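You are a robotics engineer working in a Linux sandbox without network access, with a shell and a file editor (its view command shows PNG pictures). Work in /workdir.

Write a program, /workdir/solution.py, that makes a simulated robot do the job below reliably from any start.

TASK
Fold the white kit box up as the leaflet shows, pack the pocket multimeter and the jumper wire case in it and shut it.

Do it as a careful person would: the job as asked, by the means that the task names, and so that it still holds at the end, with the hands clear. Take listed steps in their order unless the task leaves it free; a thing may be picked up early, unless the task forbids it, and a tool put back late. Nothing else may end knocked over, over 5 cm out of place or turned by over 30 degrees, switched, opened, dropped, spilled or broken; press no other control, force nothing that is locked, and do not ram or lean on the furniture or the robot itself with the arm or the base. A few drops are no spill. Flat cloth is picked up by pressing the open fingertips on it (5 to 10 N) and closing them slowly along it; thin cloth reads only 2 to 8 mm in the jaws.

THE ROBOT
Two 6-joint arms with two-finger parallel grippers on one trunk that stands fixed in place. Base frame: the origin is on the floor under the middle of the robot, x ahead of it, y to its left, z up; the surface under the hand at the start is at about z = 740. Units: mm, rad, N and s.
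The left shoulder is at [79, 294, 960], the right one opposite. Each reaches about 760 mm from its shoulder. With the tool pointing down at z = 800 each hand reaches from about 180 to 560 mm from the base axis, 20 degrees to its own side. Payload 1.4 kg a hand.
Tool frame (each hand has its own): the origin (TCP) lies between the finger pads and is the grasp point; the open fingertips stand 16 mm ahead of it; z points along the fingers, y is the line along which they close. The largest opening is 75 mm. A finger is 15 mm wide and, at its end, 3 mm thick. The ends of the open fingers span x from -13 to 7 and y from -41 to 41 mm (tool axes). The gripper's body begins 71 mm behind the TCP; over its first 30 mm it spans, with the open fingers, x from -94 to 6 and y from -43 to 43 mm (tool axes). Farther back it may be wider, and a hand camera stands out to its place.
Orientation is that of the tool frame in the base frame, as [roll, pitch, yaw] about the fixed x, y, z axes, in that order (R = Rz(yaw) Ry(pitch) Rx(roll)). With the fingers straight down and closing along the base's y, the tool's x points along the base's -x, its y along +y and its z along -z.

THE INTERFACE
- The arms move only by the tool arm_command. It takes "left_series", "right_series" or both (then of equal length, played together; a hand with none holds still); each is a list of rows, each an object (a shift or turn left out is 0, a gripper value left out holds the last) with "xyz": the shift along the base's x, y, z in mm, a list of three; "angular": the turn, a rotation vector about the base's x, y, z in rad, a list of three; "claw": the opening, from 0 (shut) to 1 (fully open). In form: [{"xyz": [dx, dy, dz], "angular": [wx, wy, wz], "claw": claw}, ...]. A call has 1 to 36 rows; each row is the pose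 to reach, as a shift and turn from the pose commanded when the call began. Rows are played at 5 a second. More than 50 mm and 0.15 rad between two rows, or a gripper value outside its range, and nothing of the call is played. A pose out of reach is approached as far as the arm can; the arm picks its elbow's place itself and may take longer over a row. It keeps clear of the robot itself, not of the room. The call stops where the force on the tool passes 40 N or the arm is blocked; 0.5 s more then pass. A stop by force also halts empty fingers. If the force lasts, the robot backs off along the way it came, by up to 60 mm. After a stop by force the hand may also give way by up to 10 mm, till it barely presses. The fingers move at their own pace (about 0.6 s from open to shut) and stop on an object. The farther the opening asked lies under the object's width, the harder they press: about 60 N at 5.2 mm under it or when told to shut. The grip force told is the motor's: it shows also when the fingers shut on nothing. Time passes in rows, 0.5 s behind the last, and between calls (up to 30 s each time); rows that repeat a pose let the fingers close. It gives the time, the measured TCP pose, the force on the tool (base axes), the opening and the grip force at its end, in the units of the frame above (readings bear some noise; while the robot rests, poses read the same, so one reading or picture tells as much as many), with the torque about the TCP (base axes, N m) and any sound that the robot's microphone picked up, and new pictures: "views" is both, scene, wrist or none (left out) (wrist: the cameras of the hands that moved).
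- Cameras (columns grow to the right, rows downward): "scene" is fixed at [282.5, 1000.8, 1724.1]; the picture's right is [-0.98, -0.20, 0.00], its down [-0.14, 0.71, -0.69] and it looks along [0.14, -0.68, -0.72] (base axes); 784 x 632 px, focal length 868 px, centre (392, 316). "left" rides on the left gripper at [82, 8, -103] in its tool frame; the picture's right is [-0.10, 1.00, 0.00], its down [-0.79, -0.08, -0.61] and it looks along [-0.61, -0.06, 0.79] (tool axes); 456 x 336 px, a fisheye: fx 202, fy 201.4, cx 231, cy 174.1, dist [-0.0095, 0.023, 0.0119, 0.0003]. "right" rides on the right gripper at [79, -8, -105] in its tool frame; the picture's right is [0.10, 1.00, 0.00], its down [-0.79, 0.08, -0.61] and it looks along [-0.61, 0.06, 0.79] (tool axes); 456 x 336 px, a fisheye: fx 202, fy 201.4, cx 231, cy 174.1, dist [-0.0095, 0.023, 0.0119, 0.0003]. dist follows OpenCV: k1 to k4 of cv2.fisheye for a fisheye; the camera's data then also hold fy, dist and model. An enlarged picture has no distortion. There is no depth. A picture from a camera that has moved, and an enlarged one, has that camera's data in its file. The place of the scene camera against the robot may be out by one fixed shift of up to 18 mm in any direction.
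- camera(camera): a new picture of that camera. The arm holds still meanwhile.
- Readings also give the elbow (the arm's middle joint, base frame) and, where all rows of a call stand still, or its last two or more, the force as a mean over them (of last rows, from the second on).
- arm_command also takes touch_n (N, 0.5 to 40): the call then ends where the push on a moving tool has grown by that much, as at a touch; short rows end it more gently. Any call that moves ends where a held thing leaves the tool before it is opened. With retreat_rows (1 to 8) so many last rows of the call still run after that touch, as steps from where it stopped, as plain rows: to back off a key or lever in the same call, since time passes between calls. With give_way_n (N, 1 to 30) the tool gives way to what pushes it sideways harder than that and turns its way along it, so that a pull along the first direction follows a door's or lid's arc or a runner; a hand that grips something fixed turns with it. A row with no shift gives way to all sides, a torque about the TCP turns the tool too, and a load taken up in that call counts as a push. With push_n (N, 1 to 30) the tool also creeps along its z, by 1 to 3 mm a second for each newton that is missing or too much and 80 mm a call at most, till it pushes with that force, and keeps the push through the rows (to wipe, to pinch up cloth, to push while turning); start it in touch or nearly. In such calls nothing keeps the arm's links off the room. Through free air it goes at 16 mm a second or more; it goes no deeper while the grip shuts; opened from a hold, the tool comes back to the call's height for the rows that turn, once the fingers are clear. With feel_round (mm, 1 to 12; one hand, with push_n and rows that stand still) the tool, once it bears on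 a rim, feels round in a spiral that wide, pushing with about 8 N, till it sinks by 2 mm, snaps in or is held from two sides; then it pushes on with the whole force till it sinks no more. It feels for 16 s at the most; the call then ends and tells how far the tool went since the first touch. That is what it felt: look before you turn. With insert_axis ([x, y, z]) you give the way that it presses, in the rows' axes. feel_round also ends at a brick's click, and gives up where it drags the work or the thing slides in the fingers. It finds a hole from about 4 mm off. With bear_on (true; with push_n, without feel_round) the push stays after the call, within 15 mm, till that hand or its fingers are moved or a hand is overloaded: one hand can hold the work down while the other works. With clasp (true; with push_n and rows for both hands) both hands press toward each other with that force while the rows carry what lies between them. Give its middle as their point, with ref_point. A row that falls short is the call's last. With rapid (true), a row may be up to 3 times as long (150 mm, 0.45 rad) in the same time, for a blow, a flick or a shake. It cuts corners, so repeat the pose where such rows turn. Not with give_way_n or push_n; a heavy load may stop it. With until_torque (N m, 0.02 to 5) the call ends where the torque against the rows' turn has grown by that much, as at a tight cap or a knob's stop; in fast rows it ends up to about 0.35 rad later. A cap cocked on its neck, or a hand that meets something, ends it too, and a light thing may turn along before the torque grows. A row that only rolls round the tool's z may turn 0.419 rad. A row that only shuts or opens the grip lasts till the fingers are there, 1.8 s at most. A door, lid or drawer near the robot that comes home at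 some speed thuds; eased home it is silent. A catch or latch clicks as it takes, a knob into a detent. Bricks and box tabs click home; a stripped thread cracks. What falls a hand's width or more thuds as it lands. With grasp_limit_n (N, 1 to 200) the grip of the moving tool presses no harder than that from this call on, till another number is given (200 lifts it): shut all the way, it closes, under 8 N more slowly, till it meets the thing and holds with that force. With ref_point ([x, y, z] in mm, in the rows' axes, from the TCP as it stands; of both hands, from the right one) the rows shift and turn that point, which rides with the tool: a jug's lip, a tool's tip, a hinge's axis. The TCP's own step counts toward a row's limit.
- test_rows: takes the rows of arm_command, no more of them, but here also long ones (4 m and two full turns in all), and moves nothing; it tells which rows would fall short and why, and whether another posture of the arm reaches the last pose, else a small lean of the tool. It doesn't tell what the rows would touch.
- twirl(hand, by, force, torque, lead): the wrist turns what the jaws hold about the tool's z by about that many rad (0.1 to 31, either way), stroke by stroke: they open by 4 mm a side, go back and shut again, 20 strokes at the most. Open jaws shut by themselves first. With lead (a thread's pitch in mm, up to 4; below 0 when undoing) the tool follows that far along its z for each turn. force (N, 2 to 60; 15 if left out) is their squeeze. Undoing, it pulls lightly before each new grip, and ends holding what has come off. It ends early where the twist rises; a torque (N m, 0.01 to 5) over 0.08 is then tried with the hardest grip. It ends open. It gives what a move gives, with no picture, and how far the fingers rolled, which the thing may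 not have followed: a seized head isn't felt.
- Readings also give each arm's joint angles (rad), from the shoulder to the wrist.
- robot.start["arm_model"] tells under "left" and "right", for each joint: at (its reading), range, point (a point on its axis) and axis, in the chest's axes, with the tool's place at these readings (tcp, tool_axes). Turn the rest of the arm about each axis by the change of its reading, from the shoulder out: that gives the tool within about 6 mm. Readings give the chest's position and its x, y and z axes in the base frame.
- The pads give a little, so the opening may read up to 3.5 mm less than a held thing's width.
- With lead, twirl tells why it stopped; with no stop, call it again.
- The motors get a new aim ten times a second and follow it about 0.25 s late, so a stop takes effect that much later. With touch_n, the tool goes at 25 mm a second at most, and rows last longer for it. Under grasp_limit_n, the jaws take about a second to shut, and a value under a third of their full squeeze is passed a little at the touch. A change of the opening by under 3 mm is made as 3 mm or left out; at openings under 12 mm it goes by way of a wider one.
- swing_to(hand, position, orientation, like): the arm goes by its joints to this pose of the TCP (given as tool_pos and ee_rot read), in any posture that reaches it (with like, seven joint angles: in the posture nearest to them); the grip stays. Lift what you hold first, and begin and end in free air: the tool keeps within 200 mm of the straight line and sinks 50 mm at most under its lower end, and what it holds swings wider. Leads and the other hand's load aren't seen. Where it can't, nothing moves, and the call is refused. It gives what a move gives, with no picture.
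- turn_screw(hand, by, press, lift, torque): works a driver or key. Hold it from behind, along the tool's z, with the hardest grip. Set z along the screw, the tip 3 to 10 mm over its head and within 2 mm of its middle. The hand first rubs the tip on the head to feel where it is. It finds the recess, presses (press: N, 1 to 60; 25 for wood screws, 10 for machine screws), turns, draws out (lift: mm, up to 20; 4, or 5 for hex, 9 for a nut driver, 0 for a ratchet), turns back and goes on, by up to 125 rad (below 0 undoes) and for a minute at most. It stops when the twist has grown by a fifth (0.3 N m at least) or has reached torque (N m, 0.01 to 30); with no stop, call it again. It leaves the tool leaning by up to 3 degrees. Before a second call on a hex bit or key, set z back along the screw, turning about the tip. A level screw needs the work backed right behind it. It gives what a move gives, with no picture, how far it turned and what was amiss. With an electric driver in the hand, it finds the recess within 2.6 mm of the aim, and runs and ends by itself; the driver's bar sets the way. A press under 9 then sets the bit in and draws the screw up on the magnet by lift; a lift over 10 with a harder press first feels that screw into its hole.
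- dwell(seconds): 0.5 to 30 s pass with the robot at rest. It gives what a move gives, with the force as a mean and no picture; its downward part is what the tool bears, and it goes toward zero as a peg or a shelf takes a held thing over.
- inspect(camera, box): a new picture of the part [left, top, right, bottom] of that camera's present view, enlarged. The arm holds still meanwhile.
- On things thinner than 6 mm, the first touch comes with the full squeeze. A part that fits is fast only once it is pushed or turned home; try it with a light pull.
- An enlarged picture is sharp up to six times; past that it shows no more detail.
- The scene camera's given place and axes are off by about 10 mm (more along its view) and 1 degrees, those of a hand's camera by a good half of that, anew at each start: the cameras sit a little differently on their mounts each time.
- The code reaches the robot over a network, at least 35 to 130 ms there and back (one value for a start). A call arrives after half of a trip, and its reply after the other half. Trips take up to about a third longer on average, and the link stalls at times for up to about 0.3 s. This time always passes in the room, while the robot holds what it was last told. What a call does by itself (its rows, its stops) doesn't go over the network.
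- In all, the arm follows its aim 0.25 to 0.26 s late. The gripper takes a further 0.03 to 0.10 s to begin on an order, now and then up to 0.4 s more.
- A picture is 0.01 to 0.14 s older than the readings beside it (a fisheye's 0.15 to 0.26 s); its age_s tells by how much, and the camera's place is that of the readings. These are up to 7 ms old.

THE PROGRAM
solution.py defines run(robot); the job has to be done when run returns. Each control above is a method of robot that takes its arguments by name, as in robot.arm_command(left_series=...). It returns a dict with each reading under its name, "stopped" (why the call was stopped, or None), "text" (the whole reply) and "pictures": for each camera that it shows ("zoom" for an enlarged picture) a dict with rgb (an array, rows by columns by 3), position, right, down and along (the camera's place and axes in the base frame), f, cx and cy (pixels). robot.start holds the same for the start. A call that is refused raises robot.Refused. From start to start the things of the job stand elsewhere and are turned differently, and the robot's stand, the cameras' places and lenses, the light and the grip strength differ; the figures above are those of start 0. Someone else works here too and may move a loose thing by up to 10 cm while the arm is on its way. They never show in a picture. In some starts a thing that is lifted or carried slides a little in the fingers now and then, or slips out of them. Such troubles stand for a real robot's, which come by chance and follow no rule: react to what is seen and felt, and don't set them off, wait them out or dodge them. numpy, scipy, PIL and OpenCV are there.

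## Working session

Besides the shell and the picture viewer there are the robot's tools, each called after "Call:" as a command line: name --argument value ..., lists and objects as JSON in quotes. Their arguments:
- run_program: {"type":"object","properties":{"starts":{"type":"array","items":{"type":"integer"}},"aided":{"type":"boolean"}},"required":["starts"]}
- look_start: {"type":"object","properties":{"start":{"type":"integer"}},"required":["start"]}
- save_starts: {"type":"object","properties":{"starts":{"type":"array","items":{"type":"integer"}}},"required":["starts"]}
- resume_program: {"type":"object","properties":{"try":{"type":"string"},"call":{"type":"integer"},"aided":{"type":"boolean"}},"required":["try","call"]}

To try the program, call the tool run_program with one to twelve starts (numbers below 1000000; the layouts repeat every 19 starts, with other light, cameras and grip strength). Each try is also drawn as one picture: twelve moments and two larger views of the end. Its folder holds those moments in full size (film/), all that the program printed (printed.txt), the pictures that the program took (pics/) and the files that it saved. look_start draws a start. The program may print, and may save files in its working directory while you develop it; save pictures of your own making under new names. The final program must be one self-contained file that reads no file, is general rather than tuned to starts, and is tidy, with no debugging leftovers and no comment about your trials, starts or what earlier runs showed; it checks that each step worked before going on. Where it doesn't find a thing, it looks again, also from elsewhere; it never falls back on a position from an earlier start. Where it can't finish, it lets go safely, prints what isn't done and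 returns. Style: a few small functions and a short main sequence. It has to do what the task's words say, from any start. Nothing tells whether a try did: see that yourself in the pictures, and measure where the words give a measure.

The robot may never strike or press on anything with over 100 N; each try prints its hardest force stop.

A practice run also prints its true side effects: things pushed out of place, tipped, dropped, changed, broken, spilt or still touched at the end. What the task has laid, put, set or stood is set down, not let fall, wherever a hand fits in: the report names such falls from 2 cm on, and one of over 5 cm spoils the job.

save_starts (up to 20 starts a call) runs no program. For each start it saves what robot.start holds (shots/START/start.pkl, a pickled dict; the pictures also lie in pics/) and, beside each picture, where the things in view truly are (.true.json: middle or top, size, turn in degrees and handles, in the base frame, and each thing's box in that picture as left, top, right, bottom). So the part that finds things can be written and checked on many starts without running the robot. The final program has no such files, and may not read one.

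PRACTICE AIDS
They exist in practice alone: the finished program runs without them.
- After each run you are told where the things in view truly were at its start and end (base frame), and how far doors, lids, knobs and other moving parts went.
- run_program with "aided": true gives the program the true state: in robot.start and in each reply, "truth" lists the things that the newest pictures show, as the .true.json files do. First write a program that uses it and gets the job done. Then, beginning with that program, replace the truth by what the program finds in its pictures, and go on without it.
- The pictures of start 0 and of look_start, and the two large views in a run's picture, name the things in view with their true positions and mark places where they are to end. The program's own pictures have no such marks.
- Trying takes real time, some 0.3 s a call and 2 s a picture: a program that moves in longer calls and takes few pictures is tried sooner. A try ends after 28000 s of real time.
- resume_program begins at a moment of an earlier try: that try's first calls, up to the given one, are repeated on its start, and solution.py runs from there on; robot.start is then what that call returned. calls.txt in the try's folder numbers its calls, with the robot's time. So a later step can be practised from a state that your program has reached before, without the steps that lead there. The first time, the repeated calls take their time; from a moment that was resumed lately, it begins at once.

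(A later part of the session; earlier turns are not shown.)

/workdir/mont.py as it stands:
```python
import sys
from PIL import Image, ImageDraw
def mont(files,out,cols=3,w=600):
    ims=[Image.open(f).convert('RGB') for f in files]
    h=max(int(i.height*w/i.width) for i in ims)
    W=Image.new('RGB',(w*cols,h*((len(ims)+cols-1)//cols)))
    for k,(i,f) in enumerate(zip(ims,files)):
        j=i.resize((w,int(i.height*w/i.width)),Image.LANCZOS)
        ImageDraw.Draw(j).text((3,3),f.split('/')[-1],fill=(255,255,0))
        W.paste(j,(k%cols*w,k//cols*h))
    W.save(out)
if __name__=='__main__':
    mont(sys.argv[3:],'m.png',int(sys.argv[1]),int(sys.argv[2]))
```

```bash
cd /workdir && cat src/c_vision.py
```

```text
# ---------------------------------------------------------------- seeing

class Picture:
    """What a hand's fisheye camera shows. Its frame is where the camera is taken to be."""

    def __init__(self, rig, hand):
        rig.wait(0.5)
        data = rig.robot.camera(camera=hand)['pictures'][hand]
        self.hand, self.readings = hand, {h: (arm.reading, arm.width) for h, arm in rig.arms.items()}
        self.rgb = cv2.GaussianBlur(data['rgb'].astype('f4'), (0, 0), 0.6)
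        _, self.table_level, blue = np.median(np.vstack([self.rgb[greenness(*self.rgb.T).T > 0.9], (62, 90, 83)]), 0)
        self.rgb[..., 2] *= 0.92 * self.table_level / blue
        self.focal, self.centre = np.array([data['f'], data['fy']]), np.array([data['cx'], data['cy']]) - 0.5
        self.distortion = np.r_[data['dist'][::-1], 1]
        axes = Rotation.from_matrix(np.array([data['right'], data['down'], data['along']]).T).as_matrix()
        self.frame = pose(axes, data['position'])
        self.mount = inverse(rig.arms[hand].reading) @ self.frame
        self.errors = None  # of its arm in this posture, once they are known

    def place(self, rig, errors=None):
        """Work out where the camera was, and what of the arms stood in its view."""
        balls, errors = [], self.errors if errors is None else errors
        for hand, (reading, width) in self.readings.items():
            T = true_pose(hand, reading, errors if hand == self.hand and errors is not None else rig.belief.errors(hand))
            balls.append(arm_balls(hand, joints_for(hand, T), width))
            if hand == self.hand:
                self.frame = T @ rig.arms[hand].mount
                balls[-1] = balls[-1][:GRIPPER_BALLS - 4]
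        self.eye, self.balls = self.frame[:3, 3], np.vstack(balls) + (0, 0, 0, 3)
        return self

    def pixels(self, points, frame=None):
        local = apply(inverse(self.frame if frame is None else frame), points)
        radius = np.hypot(local[..., :1], local[..., 1:2]) + 1e-9
        angle = np.minimum(np.arctan2(radius, local[..., 2:]), 1.5)
        return self.centre + self.focal * local[..., :2] / radius * angle * np.polyval(self.distortion, angle ** 2)

    def within(self, pixels):
        return (np.abs(pixels - (228, 168)) < (226, 166)).all(-1) & (np.linalg.norm(pixels - self.centre, axis=-1) < 222)

    def shows(self, points):
        far, centres = np.linalg.norm(points - self.eye, axis=-1, keepdims=True), self.balls[:, :3] - self.eye
        depth = (points - self.eye) / far @ centres.T
        hidden = ((centres ** 2).sum(1) - depth ** 2 < self.balls[:, 3] ** 2) & (depth > 0) & (depth < far)
        return self.within(self.pixels(points)) & ~hidden.any(-1)

    def colours(self, pixels):
        """Red, green and blue at these pixels."""
        return np.moveaxis(cv2.remap(self.rgb, pixels.astype('f4'), None, cv2.INTER_LINEAR), -1, 0) * self.within(pixels)

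    def whiteness(self, red, green, blue):
        return (1 - greenness(red, green, blue)) * (red > 0.6 * self.table_level)


def greenness(red, green, blue):
    """1 on the table, 0 on anything grey, white or blue."""
    return np.clip(((green - red) / (green + red + 1) - 0.03) / 0.08, 0, 1) * (blue < 1.15 * green)


FINGER_MARKS = np.array([(4.5, -39.4, 13.9), (6.5, -61.0, -63.0), (4.5, 39.4, 13.9), (2.8, 62.5, -69.6)])  # left hand


def mounting(pictures):
    """How a camera sits on its hand, from where the open fingers' tips and outer corners show.

    The fingers are what stays dark in all the pictures."""
    first = pictures[0]
    light = np.max([p.rgb[..., 1] + 3 * np.maximum(p.rgb[..., 1] - p.rgb[..., 0], 0) for p in pictures], 0)
    light = cv2.resize(light, None, fx=4, fy=4)
    finger, around = np.percentile(light[560:1200, 320:1520], (15, 75))
    parts = cv2.connectedComponents(np.uint8(light < 0.6 * finger + 0.4 * around))[1]
    dark = (np.argwhere(parts[:1160] == parts[-1, 920])[:, ::-1] - 1.5) / 4
    marks = FINGER_MARKS if first.hand == 'left' else FINGER_MARKS[[2, 3, 0, 1]] * (1, -1, 1)
    seen = []
    for side, way in ((-1, (0, -1)), (-1, (-1, 0)), (1, (0, -1)), (1, (1, 0))):
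        half = dark[side * (dark[:, 0] - first.centre[0]) > 0]
        seen.append(half[half @ way > (half @ way).max() - 1.5].mean(0))

    def mount(x):
        return first.mount @ pose(rotation(0.008 * x[:3]), 7 * x[3:])

    fit = least_squares(lambda x: np.r_[(first.pixels(marks, mount(x)) - seen).ravel() / 0.4, x], np.zeros(6))
    debug(' mount', first.hand, fit.cost, fit.x)
    return mount(fit.x) if fit.cost < 25 else None


def drawn_blank():
    """The flat blank at two cells a mm: each cell holds the number of its panel, from 1, or 0."""
    sheet = np.zeros((1100, 700), np.uint8)
    for number, panel in enumerate(PANELS.values(), 1):
        cv2.fillPoly(sheet, [np.int32((panel.outline + SHEET_CORNER) * 32)], number, shift=4)
    return sheet


def blank_edges(spacing=5):
    """Points along the panels' outlines, on both faces: the panel's number, the point, the way along and the way out."""
    edges = []
    for number, panel in enumerate(PANELS.values()):
        sense = np.sign(cv2.contourArea(np.float32(panel.outline), True))
        for a, b in zip(np.array(panel.outline), np.roll(panel.outline, -1, 0)):
            length, along = np.linalg.norm(b - a), np.r_[unit(b - a), 0]
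            for distance in np.arange((length / 2 - 2) % spacing + 2, length - 2, spacing):
                edges += [(number, np.r_[a, z] + distance * along, along, sense * cross(along, Z)) for z in (0, CARD)]
    return map(np.array, zip(*edges))


SHEET_CORNER = np.array([175, 210])
SHEET = drawn_blank()
EDGE_PANELS, EDGE_POINTS, EDGE_WAYS, EDGE_NORMALS = blank_edges()


def covered(box, eye, points):
    """Whether the box lies on the lines of sight from the eye through these points."""
    hit = np.zeros(points.shape[:-1], bool)
    for number, frame in enumerate(box.frames.values(), 1):
        start, ways = apply(inverse(frame), eye), (points - eye) @ frame[:3, :3]
        for height in (0, CARD / 2, CARD):
            far = (height - start[2]) / (ways[..., 2] + 1e-9)
            cells = 2 * (start[:2] + far[..., None] * ways[..., :2] + SHEET_CORNER) + 0.5
            cells = np.clip(cells, 0, (699, 1099)).astype(int)
            hit |= (SHEET[cells[..., 1], cells[..., 0]] == number) & (far > 0)
    return hit


def edge_points(box, edges=slice(None), beside=0):
    frames = np.array(list(box.frames.values()))[EDGE_PANELS[edges]]
    return np.einsum('nij,nj->ni', frames[:, :3, :3], (EDGE_POINTS + beside)[edges]) + frames[:, :3, 3]


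def bare(rig, eye, points, but=None):
    """Whether the lines of sight through these points go on to the table, past the things on it."""
    if rig.table is None:
        return np.ones(points.shape[:-1], bool)
    ground = eye + (points - eye) * (eye[2] - TABLE) / np.maximum(eye[2] - points[..., 2:], 1)
    hidden = [block.grown(6).covers(eye, ground) for name, block in rig.things.items() if name != but]
    return (on_top(rig.table, ground) > 14) & ~np.any(hidden, 0)


def outline(rig, box, picture):
    """The edge points where the box stands out against the table, with their pixels and the outward normals there."""
    points, eye = edge_points(box), picture.eye
    faces = (EDGE_POINTS - CARD / 2) * Z
    ways, *sides = (edge_points(box, beside=v) - points for v in (EDGE_WAYS, EDGE_NORMALS, faces))
    outward = np.cross(points - eye, ways)
    square = np.linalg.norm(outward, axis=1) > 0.3 * np.linalg.norm(points - eye, axis=1)
    signs = [np.sign((side * outward).sum(1)) for side in sides]
    outward *= (signs[0] / np.linalg.norm(outward, axis=1))[:, None]
    edges = np.flatnonzero(square & (signs[0] == signs[1]))
    around = points[edges] + np.array([0.7, 2.5, 4])[:, None, None] * outward[edges]
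    edges = edges[~covered(box, eye, around).any(0) & picture.shows(around[1]) & bare(rig, eye, around[1])]
    pixels = picture.pixels(points[edges])
    normals = (picture.pixels((points + ways)[edges]) - pixels) @ [[0, -1], [1, 0]]
    normals *= np.sign(((picture.pixels((points + outward)[edges]) - pixels) * normals).sum(1, keepdims=True))
    return edges, pixels, normals / np.linalg.norm(normals, axis=1, keepdims=True)


def card_edges(picture, pixels, normals, reach):
    """How far out along each normal the card gives way to the table, in pixels, and whether it does within reach.

    The card's cut edge is dark, so the change is looked for in hue rather than in brightness."""
    places = np.arange(-reach.max() - 9, reach.max() + 4, 0.5)
    red, green, blue = picture.colours(pixels[:, None] + places[:, None] * normals[:, None])
    white, table = np.float32(picture.whiteness(red, green, blue)), np.float32(greenness(red, green, blue))
    hue = green - red * np.median(np.r_[green[white > 0.9] / red[white > 0.9], 1])
    white, table = cv2.blur(white, (16, 1)), cv2.blur(table, (4, 1))
    likely = (np.roll(white, 8, 1) > 0.3) & (np.roll(table, 3, 1) < 0.5) & (np.roll(table, -4, 1) > 0.7)
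    likely &= np.abs(places) <= reach[:, None]
    rise = np.roll(hue, -2, 1) - np.roll(hue, 2, 1)
    rows, best = np.arange(len(rise)), np.argmax(rise * likely / (1 + (places / reach[:, None]) ** 2), 1)
    before, peak, after = (np.roll(rise, -k, 1)[rows, best] for k in (-1, 0, 1))
    fine = np.clip((before - after) / np.minimum(before - 2 * peak + after, -1e-6) / 4, -0.5, 0.5)
    return places[best] + fine, likely[rows, best] & (peak > 4)


def fit_outline(rig, picture, least=0.5):
    """Correct the belief by the box's outline in a picture. Returns whether at least this share of it was found."""
    belief, hand = rig.belief, picture.hand
    prior = np.r_[belief.mean, np.zeros(6)]
    spread = block_diag(belief.spread, np.diag(JOINT_SLACK ** 2))
    nudges = np.diag(np.sqrt(np.diag(spread)) / 1000)

    def scene(x):
        errors = x[ARM_PART[hand]] + np.r_[x[-6:], np.zeros(5)]
        return believed_box(x), true_pose(hand, picture.readings[hand][0], errors) @ rig.arms[hand].mount, errors

    x = prior
    for doubt in (3, 3, 2, 1, 0.5, 0.2, 0, 0):
        box, _, errors = scene(x)
        edges, pixels, normals = outline(rig, box, picture.place(rig, errors))
        if len(edges) < 20:
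            return False
        slopes = np.array([((picture.pixels(edge_points(box, edges), frame) - pixels) * normals).sum(1) / nudge.sum()
                           for nudge in nudges for box, frame, _ in [scene(x + nudge)]]).T
        reach = np.clip(doubt * np.sqrt((slopes @ spread * slopes).sum(1)), 2.5, 36)
        offsets, found = card_edges(picture, pixels, normals, reach)
        change = np.zeros(len(x))
        for scale in (2, 1, 0.5, 0.25, 0.2):
            weighted = slopes.T * found / (1 + ((offsets - slopes @ change) / (scale * reach)) ** 2)
            certainty = np.linalg.inv(spread) + weighted @ slopes
            change = np.linalg.solve(certainty, weighted @ offsets + np.linalg.solve(spread, prior - x))
        x = x + change
    fitting = found & (np.abs(offsets - slopes @ change) < 1)
    surprise = np.sqrt((x - prior) @ np.linalg.solve(spread, x - prior))
    debug_fit(picture, pixels, fitting, surprise, offsets - slopes @ change)
    if fitting.mean() < least or surprise > 8:
        return False
    belief.update(x[:-6], np.linalg.inv(certainty)[:-6, :-6])
    picture.errors = scene(x)[2]
    return True


CELL = 3
TABLE_CELLS = np.dstack([*np.mgrid[60:800:CELL, -560:720:CELL], np.full((247, 427), TABLE)])


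def table_view(picture):
    """The colours at the table's cells; black where the picture does not show them."""
    shown = cv2.resize(np.uint8(picture.shows(TABLE_CELLS[::4, ::4])), TABLE_CELLS.shape[1::-1]) > 0
    return picture.colours(picture.pixels(TABLE_CELLS)) * shown


def search(pictures, evidence, covers, guess, yaws, size, rim=4):
    """Where on the table a thing's outline matches the evidence best, as x, y and yaw, and how well, up to 1.

    The evidence is 1 for the thing and -1 for the table; covers(frame, eye, points) tells what the thing hides."""
    reach = np.arange(-(size // CELL), size // CELL + 1) * CELL
    points = np.dstack([*np.meshgrid(reach + guess[0], reach + guess[1], indexing='ij'), np.full(2 * reach.shape, TABLE)])
    ring, best = np.ones((2 * rim + 1,) * 2, np.uint8), (-1, None)
    evidence = [cv2.medianBlur(signs, 5) for signs in evidence]
    for yaw in yaws:
        masks = [np.float32(covers(on_table(*guess[:2], yaw), picture.eye, points)) for picture in pictures]
        match = 1
        for border in (cv2.erode, cv2.dilate):
            patterns = [mask - border(mask, ring) for mask in masks]
            score, seen = (sum(cv2.filter2D(kind(a), -1, kind(b), borderType=cv2.BORDER_CONSTANT)
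                               for a, b in zip(evidence, patterns)) for kind in (np.positive, np.abs))
            match = match * np.maximum(score / (seen + np.abs(patterns).sum((1, 2)).max() / 2), 0)
        cell = np.unravel_index(match.argmax(), match.shape)
        best = max(best, (match[cell] ** 0.5, (*TABLE_CELLS[cell][:2], yaw)))
    return best[1], best[0]


def table_outline(pictures):
    """The corners of as much of the table top as has been seen."""
    green = np.uint8(sum(greenness(*table_view(picture)) > 0.9 for picture in pictures) > 0)
    parts, sizes = cv2.connectedComponentsWithStats(cv2.morphologyEx(green, cv2.MORPH_OPEN, np.ones((4, 4))))[1:3]
    return cv2.convexHull(np.float32(TABLE_CELLS[(parts > 0) & (sizes[parts, cv2.CC_STAT_AREA] > 400), :2]))[:, 0]


def on_top(corners, points):
    """How far the points lie within the table's edges."""
    sides = np.roll(corners, -1, 0) - corners
    inward = sides[:, ::-1] * (-1, 1) / np.linalg.norm(sides, axis=1, keepdims=True)
    return (points[..., :2] @ inward.T - (corners * inward).sum(1)).min(-1)


def white_things(rig, picture, but=None):
    """1 at the table's cells that something white hides, -1 at those that show."""
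    colours = table_view(picture.place(rig))
    return np.float32(picture.whiteness(*colours) - greenness(*colours)) * bare(rig, picture.eye, TABLE_CELLS, but)


def find_box(rig, picture, turns):
    """Search a picture for the box, as far as it is believed to be folded, and fit its outline."""
    evidence, angles, before = [white_things(rig, picture)], rig.box.angles, (rig.belief.mean, rig.belief.spread)
    place = rig.belief.mean[PLACE_PART]
    for yaws, rim in ((turns, 7), (np.arange(-3, 4, 2), 4)):
        place, match = search([picture], evidence, lambda frame, eye, points: covered(Box(frame, angles), eye, points),
                              place, place[2] + yaws, 340, rim)
    debug(' box', np.array(place), str(round(match, 2)))
    rig.belief.reset(PLACE_PART, place, (12, 12, 4))
    if match > 0.15 and fit_outline(rig, picture):
        return True
    rig.belief.update(*before)
    return False


def gauge(rig, picture, name):
    """The angle at which a panel hides just what it does of the table. Where several do, the expected one."""
    evidence, expected = white_things(rig, picture), rig.box.angles[name]
    near = (evidence != 0) & (np.linalg.norm(TABLE_CELLS - rig.box.crease(name)[:3, 3], axis=-1) < 260)
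    near &= on_top(rig.table, TABLE_CELLS) > 20
    return max([expected, *range(-18, 121, 6)], key=lambda angle: evidence[near] @ covered(
        rig.box.folded({name: angle}), picture.eye, TABLE_CELLS[near]) - 20 * (angle != expected) - abs(angle - expected) / 5)


def leaflet_at(frame, thickness=150):
    return Block('leaflet', frame @ turn(Y, 27), (0, -210, 0), (thickness, 210, 297))


def find_leaflet(rig, pictures):
    evidence = [white_things(rig, p) * ~covered(rig.box, p.eye, TABLE_CELLS) for p in pictures]
    place = 620, 150, 0
    for turns in (range(-40, 41, 5), range(-6, 7, 2), range(-2, 3)):
        place, match = search(pictures, evidence, lambda frame, eye, points: leaflet_at(frame, 3).covers(eye, points),
                              place, place[2] + np.array(turns), 300)
    debug(' leaflet', np.array(place), round(match, 2))
    if match > 0.3:
        rig.things['leaflet'] = leaflet_at(on_table(*place))
    return match > 0.3


ITEM_SIZES = {'jumper wire case': (50, 115, 18), 'pocket multimeter': (54, 108, 16)}
SLOTS = {'pocket multimeter': (42, 4, CARD), 'jumper wire case': (-42, 4, CARD)}  # their places in the box


def item_at(name, frame):
    width, length, height = ITEM_SIZES[name]
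    return Block(name, frame, (-width / 2, -length / 2, 0), (width / 2, length / 2, height))


def find_item(rig, name, pictures):
    """Search the table for an item by its outline. The case has a thin blue rim, which blurs into the table's green."""
    evidence, is_case = [], name == 'jumper wire case'
    for picture in pictures:
        red, green, blue = table_view(picture.place(rig))
        bluish = cv2.blur(np.float32((blue > 1.15 * green) & (blue > 1.35 * red)), (35 if is_case else 21,) * 2) > 0.01
        shown = (green > 0) & bare(rig, picture.eye, TABLE_CELLS, name) & ~covered(rig.box, picture.eye, TABLE_CELLS)
        evidence.append(np.float32(1 - 2 * greenness(red, green, blue)) * shown * (bluish == is_case))

    def covers(frame, eye, points):
        return item_at(name, frame).grown(-2 * is_case).covers(eye, points)

    last = rig.things[name].frame if name in rig.things else on_table(450, -200, 0)
    place = *last[:2, 3], heading(last)
    for turns in (range(-90, 90, 10), range(-8, 9, 2), range(-2, 3)):
        place, match = search(pictures, evidence, covers, place, place[2] + np.array(turns), 110, rim=3)
    debug(' item', name, np.array(place), str(round(match, 2)))
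    if match > 0.44:
        rig.things[name] = item_at(name, on_table(*place))
    return match > 0.44


FACE_CELL = 1.5


def plan_view(picture, frame, size):
    """The pattern that a picture shows in a frame's plane, so far to each side of its origin."""
    x, y = (np.arange(-(half // FACE_CELL), half // FACE_CELL + 1) * FACE_CELL for half in size)
    points = apply(frame, np.dstack(np.meshgrid(x, y, 0, indexing='ij')))
    shades = np.log(np.dstack(picture.colours(picture.pixels(points))) + 20).astype('f4')
    shades += 3 * (shades - shades.mean(-1, keepdims=True))
    return shades - cv2.GaussianBlur(shades, (0, 0), 5)


def face_of(item, picture):
    return plan_view(picture, item.frame @ shift(0, 0, item.high[2]), np.subtract(item.high[:2], 2))


def recognise(item, face, picture, places):
    """The item where its top looks most like the face, or None. Places are frames, each with how far off it may be."""
    best, found = 0.62, None
    for frame, reach in places:
        view = plan_view(picture, frame @ shift(0, 0, item.high[2]), np.add(item.high[:2], reach) - 2)
        scores = cv2.matchTemplate(view, face, cv2.TM_CCOEFF_NORMED)
        if scores.max() > best:
            offset = (np.unravel_index(scores.argmax(), scores.shape) - np.array(scores.shape) // 2) * FACE_CELL
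            best, found = scores.max(), item._replace(frame=frame @ shift(*offset, 0))
    debug(' recognise', item.name, round(100 * best), found and (describe(found.frame), found.frame[2, 3], np.degrees(np.arccos(found.frame[2, 2]))))
    return found


def resting_places(box, name):
    """Where an item that was carried to the box may be: flat in it or before it, or leaning on its front wall."""
    flat = [(shift(0, y, z) @ turn(Z, yaw), 90) for y, z in ((0, CARD), (-170, 0)) for yaw in range(0, 360, 4)]
    leaning = [(shift(SLOTS[name][0], edge, 51) @ turn(X, -side * slope)
                @ shift(0, side * ((51 - floor) / ray(slope)[1] - ITEM_SIZES[name][1] / 2), 0) @ turn(Z, yaw + turned), (36, 9))
               for side, edge, floor in ((1, -74.5, CARD), (-1, -83.5, 0)) for slope in range(26, 72, 3)
               for yaw in range(-18, 19, 3) for turned in (0, 180)]
    return [(box.frame @ frame, reach) for frame, reach in flat + leaning]


def gone(item, picture):
    """Whether a picture shows the table where an item should be."""
    points = apply(item.frame, np.mgrid[-0.7:0.7:5j, -0.85:0.85:9j, 1:2].reshape(3, -1).T * item.high)
    return (greenness(*picture.colours(picture.pixels(points)[None])) * picture.shows(points)).mean() > 0.3


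def spot(rig, name, picture):
    """Find an item in a picture: at the box by its face, or on the table by its outline."""
    found = name in rig.faces and recognise(rig.things[name], rig.faces[name], picture.place(rig), resting_places(rig.box, name))
    if found and not gone(found, picture):
        rig.things[name] = found
        return True
    return find_item(rig, name, [picture])


SURVEY_VIEWS = (  # the hand, its place and its pointing
    ('left', (330, 330, 960), (0, 0, 0)), ('left', (370, 100, 970), (180, 20, 180)), ('left', (330, -20, 950), (0, 0, 0)),
    ('left', (330, 120, 900), (0, 0, -90)), ('left', (330, 200, 880), (0, 0, 70)),
    ('right', (330, 50, 880), (0, 0, -30)), ('right', (330, 0, 900), (0, 0, 90)), ('right', (330, -50, 950), (0, 0, 0)),
    ('right', (420, -220, 980), (180, 25, 180)), ('right', (330, -300, 960), (0, 0, 0)))


def survey(rig):
    """Learn how the cameras and the arms stand, and where the blank, the table, the leaflet and the items are."""
    for offset in ((0, 0, 0), (-30, 45, 20), (-30, -45, 20)):
        pictures, rig.table = [], None
        rig.belief.reset(PLACE_PART, (380, 100, 0), 100)
        for hand, place, way in SURVEY_VIEWS:
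            rig.park(other(hand))
            rig.travel(hand, Step(pose(pointing(*way), np.add(place, offset)), WIDEST))
            pictures.append(Picture(rig, hand))
        for hand, arm in rig.arms.items():
            arm.mount = mounting([picture for picture in pictures if picture.hand == hand])
        if any(arm.mount is None for arm in rig.arms.values()):
            continue
        if not any(find_box(rig, picture, np.arange(-48, 49, 6)) for picture in pictures):
            continue
        for picture in pictures:
            fit_outline(rig, picture)
        rig.table = table_outline([picture.place(rig) for picture in pictures[:3] + pictures[-3:]])
        if find_leaflet(rig, pictures[:3]):
            break
    else:
        raise Failed('the box or the leaflet is not to be seen')
    for name in [name for name in ITEM_SIZES if not find_item(rig, name, pictures[-3:])]:
        seek(rig, name)


def vantage(rig, hand, target, distance):
    """Bring a hand's camera to where it sees the target past the fingers, and take a picture."""
    options = []
    for azimuth, tilt, share in itertools.product((90, 125, 160, 55), (0, 15, 30), (1, 0.8)):
        axes = pointing(heading(rig.box.frame) + SIDE[hand] * azimuth, tilt, 180)
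        sight = np.array([80, 0, -104]) + distance * share * np.array([-0.21, 0, 0.98])
        options.append((abs(azimuth - 90) / 10 + tilt / 5 + 20 * (1 - share), Step(pose(axes, target - axes @ sight), WIDEST)))
    room = rig.alone if rig.idle(other(hand)) else rig.clearance
    rig.travel(hand, best_of('look', options, lambda step: room(hand, [step], working=False)))
    return Picture(rig, hand)


def overview(rig, names=()):
    """Look at the box from above, find it anew and read the angles of the named creases. Returns the picture."""
    middle = 0.7 * np.mean([np.mean(PANELS[name].outline, 0)[1] for name in names] or [60])
    for hand in (rig.worker, other(rig.worker)):
        try:
            picture = vantage(rig, hand, apply(rig.box.frame, (0, middle, 0)), 330)
        except NoRoom:
            continue
        rig.belief.loosen()
        if fit_outline(rig, picture, 0.75) or find_box(rig, picture, np.arange(-30, 31, 6)):
            rig.belief.expect({name: gauge(rig, picture, name) for name in names}, 5)
            if fit_outline(rig, picture):
                return picture
        rig.park(hand)
    raise Failed('the box is not to be seen')


def look(rig, hand):
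    """Correct the belief, and this hand's aim, by a picture from where the hand stands."""
    picture = Picture(rig, hand)
    rig.belief.loosen()
    if not fit_outline(rig, picture, 0.35):
        raise Failed('the box is not where it was')
    rig.arms[hand].errors = picture.errors
    debug_look(rig, picture)
    for name in ITEM_SIZES:
        if gone(rig.things[name], picture):
            rig.astray.add(name)
            raise Failed(f'the {name} is not where it was')


def seek(rig, name):
    """Look for an item where it was last, and then in the box and over the rest of the table."""
    known = [rig.things[name].frame[:3, 3], rig.box.frame[:3, 3]] if name in rig.things else []
    for target in known + [(x, y, TABLE) for x, y in ((420, -250), (540, -200), (300, -300), (400, -100), (480, -350))]:
        with contextlib.suppress(NoRoom):
            if spot(rig, name, vantage(rig, 'right', target, 300)):
                return rig.astray.discard(name)
    raise Failed(f'the {name} is not to be seen')
```

```bash
cd /workdir && A=runs/106_start121/pics; B=runs/106_start122/pics; C=runs/106_start123/pics; python mont.py 4 456 $A/642_right.png $A/651_right.png $A/654_right.png $A/657_right.png $B/645_right.png $B/653_right.png $B/656_right.png $B/659_right.png $C/686_right.png $C/697_right.png $C/700_right.png $C/703_right.png
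```

```text
(no output)
```

View /workdir/m.png

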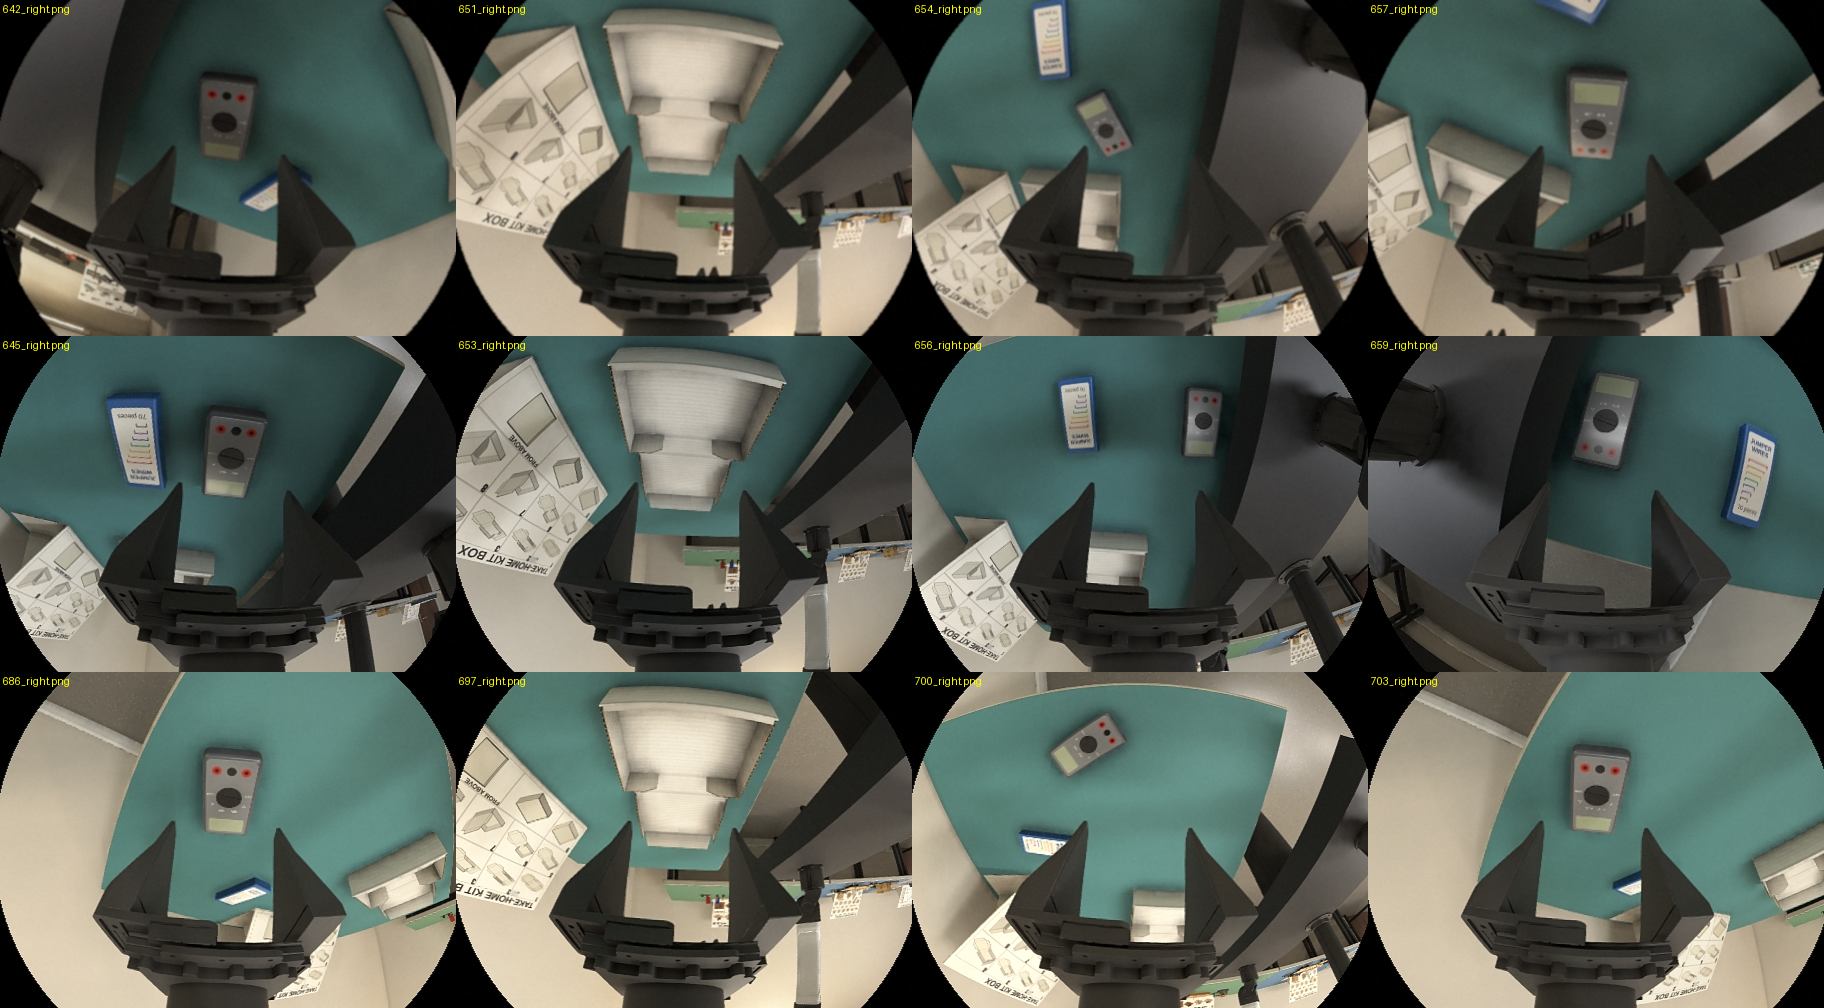

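```bash
cd /workdir && sed -n 104,140p dev/aid.py; cat dev/build.py | head -50; cat /tmp/t2.py; grep -n "def touching" -A10 src/d_folding.py; grep -n "def approach" -A22 src/d_folding.py; grep -n "def sampled" -A8 src/d_folding.py; nproc
```

```text
def job(rig):
    global Rig,STAGES
    Rig=lambda robot: rig; keep=STAGES
    def first(rig):
        if rig.table is None: survey(rig); debug_done(rig,'survey')
    STAGES=(('finding the things',first),)+STAGES[1:]
    try: _run(rig.robot)
    finally: Rig,STAGES=_Rig,keep
def go(robot,stop=None,count=1,f=None,batch=False):
    BATCH[0]=batch
    if stop: STOP[:]=[stop,count]
    try: (f or job)(begin(robot))
    except Enough: pass
    except Failed as e: print('FAILED',e)
LAST={}
def begin(robot):
    rig=Rig(robot); RIG[0]=rig; rig.reply=robot.start; LOGFILE[0]='log.txt'
    if robot.start['time_s']>0:
        near=[f for f in sorted(glob.glob('/workdir/dev/states/*.pkl'),key=os.path.getmtime) if (np.abs(nums(f)-nums(key(robot.start)))<[1.5]+[.6]*6).all()]
        restore(rig,pickle.load(open(near[-1],'rb'))); LAST.update(rig.box.angles)
    return rig
def debug_travel(rig,hand,way,room):
    if room<4: rig.clearance(hand,way,working=False); debug('travel',hand,room,rig.tightest)
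def debug_plan(what,choice,room_of):
    if choice is not None:
        r=room_of(choice); debug('plan' if r<3 else ' plan',what,describe(choice),r,RIG[0].tightest)

def debug_stop(rig,hand,reply,part):
    arm=rig.arms[hand]; row=re.search(r'row (\d+)',reply['stopped'] or reply['text']); k=min(int(row[1]),len(part))-1 if row else 0
    q=joints_for(hand,part[k][0]); m=joints_for(hand,arm.reading)
    debug('STOP',reply['time_s'],(reply['stopped'] or '')[11:75],[l[-32:] for l in reply['text'].split('\n') if 'reach' in l],f'{k+1}/{len(part)}','q',np.round(np.degrees(q)).astype(int),'dq',np.round(np.degrees(q-m)).astype(int),'gap',round(np.linalg.norm(part[k][0][:3,3]-arm.reading[:3,3])),'F',np.round(reply[hand+'_contact_force']).astype(int))

def test(rig):
    "from a state before the case is packed: let it go at chosen places, as a trial of finding and taking it again"
    global bear
    keep=bear; spots=list(DROPS)
    def dropping(rig,name,steps,pace):
"""python dev/build.py [dev 'go(robot,batch=True)'] -> solution.py"""
import glob,re,sys
src=''.join(open(f).read() for f in sorted(glob.glob('/workdir/src/*.py')))
if len(sys.argv)>1 and sys.argv[1]=='dev':
    aid=open('/workdir/dev/aid.py').read()
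    aid=re.sub(r"for f in sorted\(glob.glob\('/workdir/src.*\n",'',aid)
    out=src+'\n\n'+aid+f"\ndef run(robot): {sys.argv[2] if len(sys.argv)>2 else 'go(robot,batch=True)'}\n"
else:
    out=re.sub(r'(?m)^ *(debug\w*|peek)\(.*\n','',src)
    out=out.replace("        self.tightest = min(room, key=room.get)\n        return room[self.tightest]","        return min(room.values())")
    assert not re.search('debug|peek|tightest|describe',out)
open('/workdir/solution.py','w').write(out); print(len(out.split('\n')),'lines')
exec(open("/workdir/dev/dry2.py").read().split("\nif __name__")[0])
def debug(*a):
    if 'plan' in str(a[0]) or str(a[0])[0]!=' ': OUT.append(' '.join(str(fmt(x)) for x in a))
def two(name):
    global print
    p=print; print=print_; OUT.clear()
    rig=layout(name)
    rig.belief.expect({**{k:89 for k in PANELS if 'side' in k or 'ear' in k},**LOCKED},1)
    rig.belief.reset(PLACE_PART,(382,55,-2),1)
    g,_=station(rig,'left back ear'); rig.belief.reset(PLACE_PART,(*g[:2,3],heading(g)),1)
    for k,x in zip(ITEM_SIZES,(330,450)): rig.things[k]=item_at(k,on_table(x,-280,0))
    try:
        fold(rig, 'lid flap', 68, bend_flap)
        for n in ('right lid wing', 'left lid wing'): fold(rig, n, 93, bend)
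        pass
        if len(sys.argv)>1: pack_up(rig); shut_up(rig)
    except Failed as e: OUT.append('FAILED '+str(e))
    print=p
    return name+' '+describe(rig.things['leaflet'].frame)+'\n   '+'\n   '.join(re.sub(r' z\[.*\]','',o) for o in dict.fromkeys(OUT) if 'look' not in o)
from multiprocessing import Pool
for r in Pool(2).imap(two,['096_start58','096_start60']): print(r,flush=True)
45:def touching(axes, point, toward, width=0, force=0):
46-    """The step in which the shut fingertips, coming along `toward`, touch a face at the point and push on it."""
47-    corners = np.array([(x, y, 16) for x in (-8, 5) for y in (-3, 3)])
48-    reach = corners @ axes.T @ toward
49-    tip = corners[reach > reach.max() - 1].mean(0)
50-    return Step(pose(axes, point - axes @ tip), width, force * toward, tip)
51-
52-
53-HOLDING_PLACES = {'left': [('base', 50), ('back wall', 108), ('lid', 165)],
54-                  'right': [*(('base', y) for y in (50, 25, 0, -25, -60)), ('front wall', -108), ('inner wall', -158)]}
55-
32:def approach(rig, hand, steps, choice):
33-    """Go to the first of the steps for a choice, look at the box from there, and work the steps out anew."""
34-    rig.worker = hand
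35-    rig.travel(hand, steps(rig, choice)[0][0])
36-    look(rig, hand)
37-    return steps(rig, choice)
38-
39-
40-def sampled(stages):
41-    """Every second step of a move's stages, which is enough to check its room."""
42-    return sum(stages, [])[::2]
43-
44-
45-def touching(axes, point, toward, width=0, force=0):
46-    """The step in which the shut fingertips, coming along `toward`, touch a face at the point and push on it."""
47-    corners = np.array([(x, y, 16) for x in (-8, 5) for y in (-3, 3)])
48-    reach = corners @ axes.T @ toward
49-    tip = corners[reach > reach.max() - 1].mean(0)
50-    return Step(pose(axes, point - axes @ tip), width, force * toward, tip)
51-
52-
53-HOLDING_PLACES = {'left': [('base', 50), ('back wall', 108), ('lid', 165)],
54-                  'right': [*(('base', y) for y in (50, 25, 0, -25, -60)), ('front wall', -108), ('inner wall', -158)]}
40:def sampled(stages):
41-    """Every second step of a move's stages, which is enough to check its room."""
42-    return sum(stages, [])[::2]
43-
44-
45-def touching(axes, point, toward, width=0, force=0):
46-    """The step in which the shut fingertips, coming along `toward`, touch a face at the point and push on it."""
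47-    corners = np.array([(x, y, 16) for x in (-8, 5) for y in (-3, 3)])
48-    reach = corners @ axes.T @ toward
2
```

```bash
cd /workdir && cat dev/dry2.py | head -60; sed -n 1,44p src/d_folding.py; sed -n 56,110p src/d_folding.py
```

```text
# dry run from the state after the survey of an earlier try
exec(open('/workdir/dev/dry.py').read().split("if __name__")[0])
def layout(name):
    _,S,_=pickle.load(open(f'/workdir/runs/{name}/shot011.pkl','rb'))
    rig=fake_rig(*S[2][0][PLACE_PART]); rig.table=S[0]['table']; rig.things={k:Block(*b) for k,b in S[3].items()}
    return rig
if __name__=='__main__':
    from multiprocessing import Pool
    for r in Pool(2).imap(one,sys.argv[1:]): print(r[:700],flush=True)


# ---------------------------------------------------------------- folding

class Grasp(NamedTuple):
    """A way to come at a panel: with which hand, where along its crease, slanted how far and which way round."""
    hand: str
    along: float
    skew: float
    flip: int

    def step(self, crease, point, lean, width, finger=0, force=np.zeros(3)):
        """The fingers parallel to a panel folded by lean, with a fingertip (1 inner, -1 outer, 0 both) at the point."""
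        out, slant = ray(lean), ray(self.skew)
        z = -out * slant[0] + Z * slant[1]
        x = self.flip * (out * slant[1] + Z * slant[0])
        axes = np.array([x, cross(z, x), z]).T
        corner = np.interp(x @ out, (-0.1, 0.1), (5, -8)) if abs(self.skew) < 45 else TIP[0]
        tip = np.array([corner, finger * width / 2 * (axes[:, 1] @ ray(lean + 90)), TIP[2]])
        return Step(crease @ pose(axes, point + self.along * Z - axes @ tip), width, force, tip)

    def astride(self, crease, angle, radius, width, force=np.zeros(3)):
        return self.step(crease, radius * ray(angle), angle, width, force=force)


def grasps(hands, alongs, skews, cheap_skew=8):
    middle = np.mean(alongs)
    return [(skew / cheap_skew + abs(along - middle) / 30, Grasp(hand, along, sign * skew, -sign))
            for hand in hands for along in alongs for skew in skews for sign in (1, -1)]


def approach(rig, hand, steps, choice):
    """Go to the first of the steps for a choice, look at the box from there, and work the steps out anew."""
    rig.worker = hand
    rig.travel(hand, steps(rig, choice)[0][0])
    look(rig, hand)
    return steps(rig, choice)


def sampled(stages):
    """Every second step of a move's stages, which is enough to check its room."""
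    return sum(stages, [])[::2]



def holds(rig, hand, force=18):
    """Ways for a hand to press the box down where it lies flat, leaning out of the other hand's way."""
    away = heading(rig.box.frame) + 90 * SIDE[hand]
    places = [(abs(x) / 30 + abs(y - 50) / 30, apply(rig.box.frames[panel], (x, y, CARD)))
              for panel, y in HOLDING_PLACES[hand] for x in (0, -45, 45)]
    return [(cost + (45 - tilt) / 5 + abs(swing) / 15 + abs(abs(roll) - 90) / 15,
             touching(pointing(away + swing, tilt, roll), place, -Z, force=force))
            for cost, place in places if place[2] < TABLE + CARD + 1.5 and on_top(rig.table, place) > 10
            for swing in (0, -30, 30) for tilt in (45, 35, 25) for roll in (90, -90, 55, -55, 125, -125)]


def room_while_held(rig, hands, moving, sweep):
    """A function that tells the room that a hand has for its steps, with the other one holding the box."""
    stands = {other(hand): [rig.arms[hand].bulk([step]) for _, step in holds(rig, hand)
                            if rig.alone(hand, [step], also=sweep) > 6] for hand in map(other, hands)}

    def room(hand, steps):
        own, bulk, between = rig.alone(hand, steps, box=rig.box.laid, moving=[moving]), rig.arms[hand].bulk(steps), -9
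        for stand in stands[hand] if own > -2 else ():
            between = max(between, apart(bulk, stand))
            if between > min(own, 20):
                break
        return own if own < -2 else min(own, between)

    return room


def hold(rig, hand, work, sweep=()):
    """A hand presses the box down where it leaves room for the other hand's steps and for what they sweep along."""
    arm, mate = rig.arms[hand], rig.arms[other(hand)].bulk(work)
    if not rig.idle(hand) and rig.clearance(hand, [arm.step], mate=mate, also=sweep) > 4:
        return
    step = best_of('hold the box', holds(rig, hand), lambda s: min(
        rig.clearance(hand, [s], mate=mate, also=sweep), rig.alone(hand, [s, s.lifted(60)])))
    rig.give_way(other(hand), [step.lifted(30), step])
    rig.travel(hand, step.lifted(60))
    rig.move(hand, [step.lifted(10)], pace=20, squeeze=FIRM)
    rig.move(hand, [step.lifted(-4)], pace=4)
    rig.move(hand, [step], pace=16)


class Edge(NamedTuple):
    """A panel's free edge: how far it lies from the crease, where along it and by which hands it may be taken."""
    depth: float
    alongs: tuple
    hands: tuple
    moment: float = 130  # what it takes to fold the crease, in N mm
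    rock: float = 26  # by how many degrees the hand rocks to lift the edge
    press: tuple = ()  # the way on which a finger presses the panel over


# Each stage of a press: the panel's angle, the fingertip's distance from the crease, the fingers' lean and opening,
# and the force inward and downward, beyond what folds the crease.
SIDE_PRESS = ((125, 35, 123, 15, 0, 0), (141, 35, 112, 15, 0.4, 4.2), (147, 35, 101, 22, 0.9, 10.2), (153, 35, 92, 22, 1.5, 17))
```

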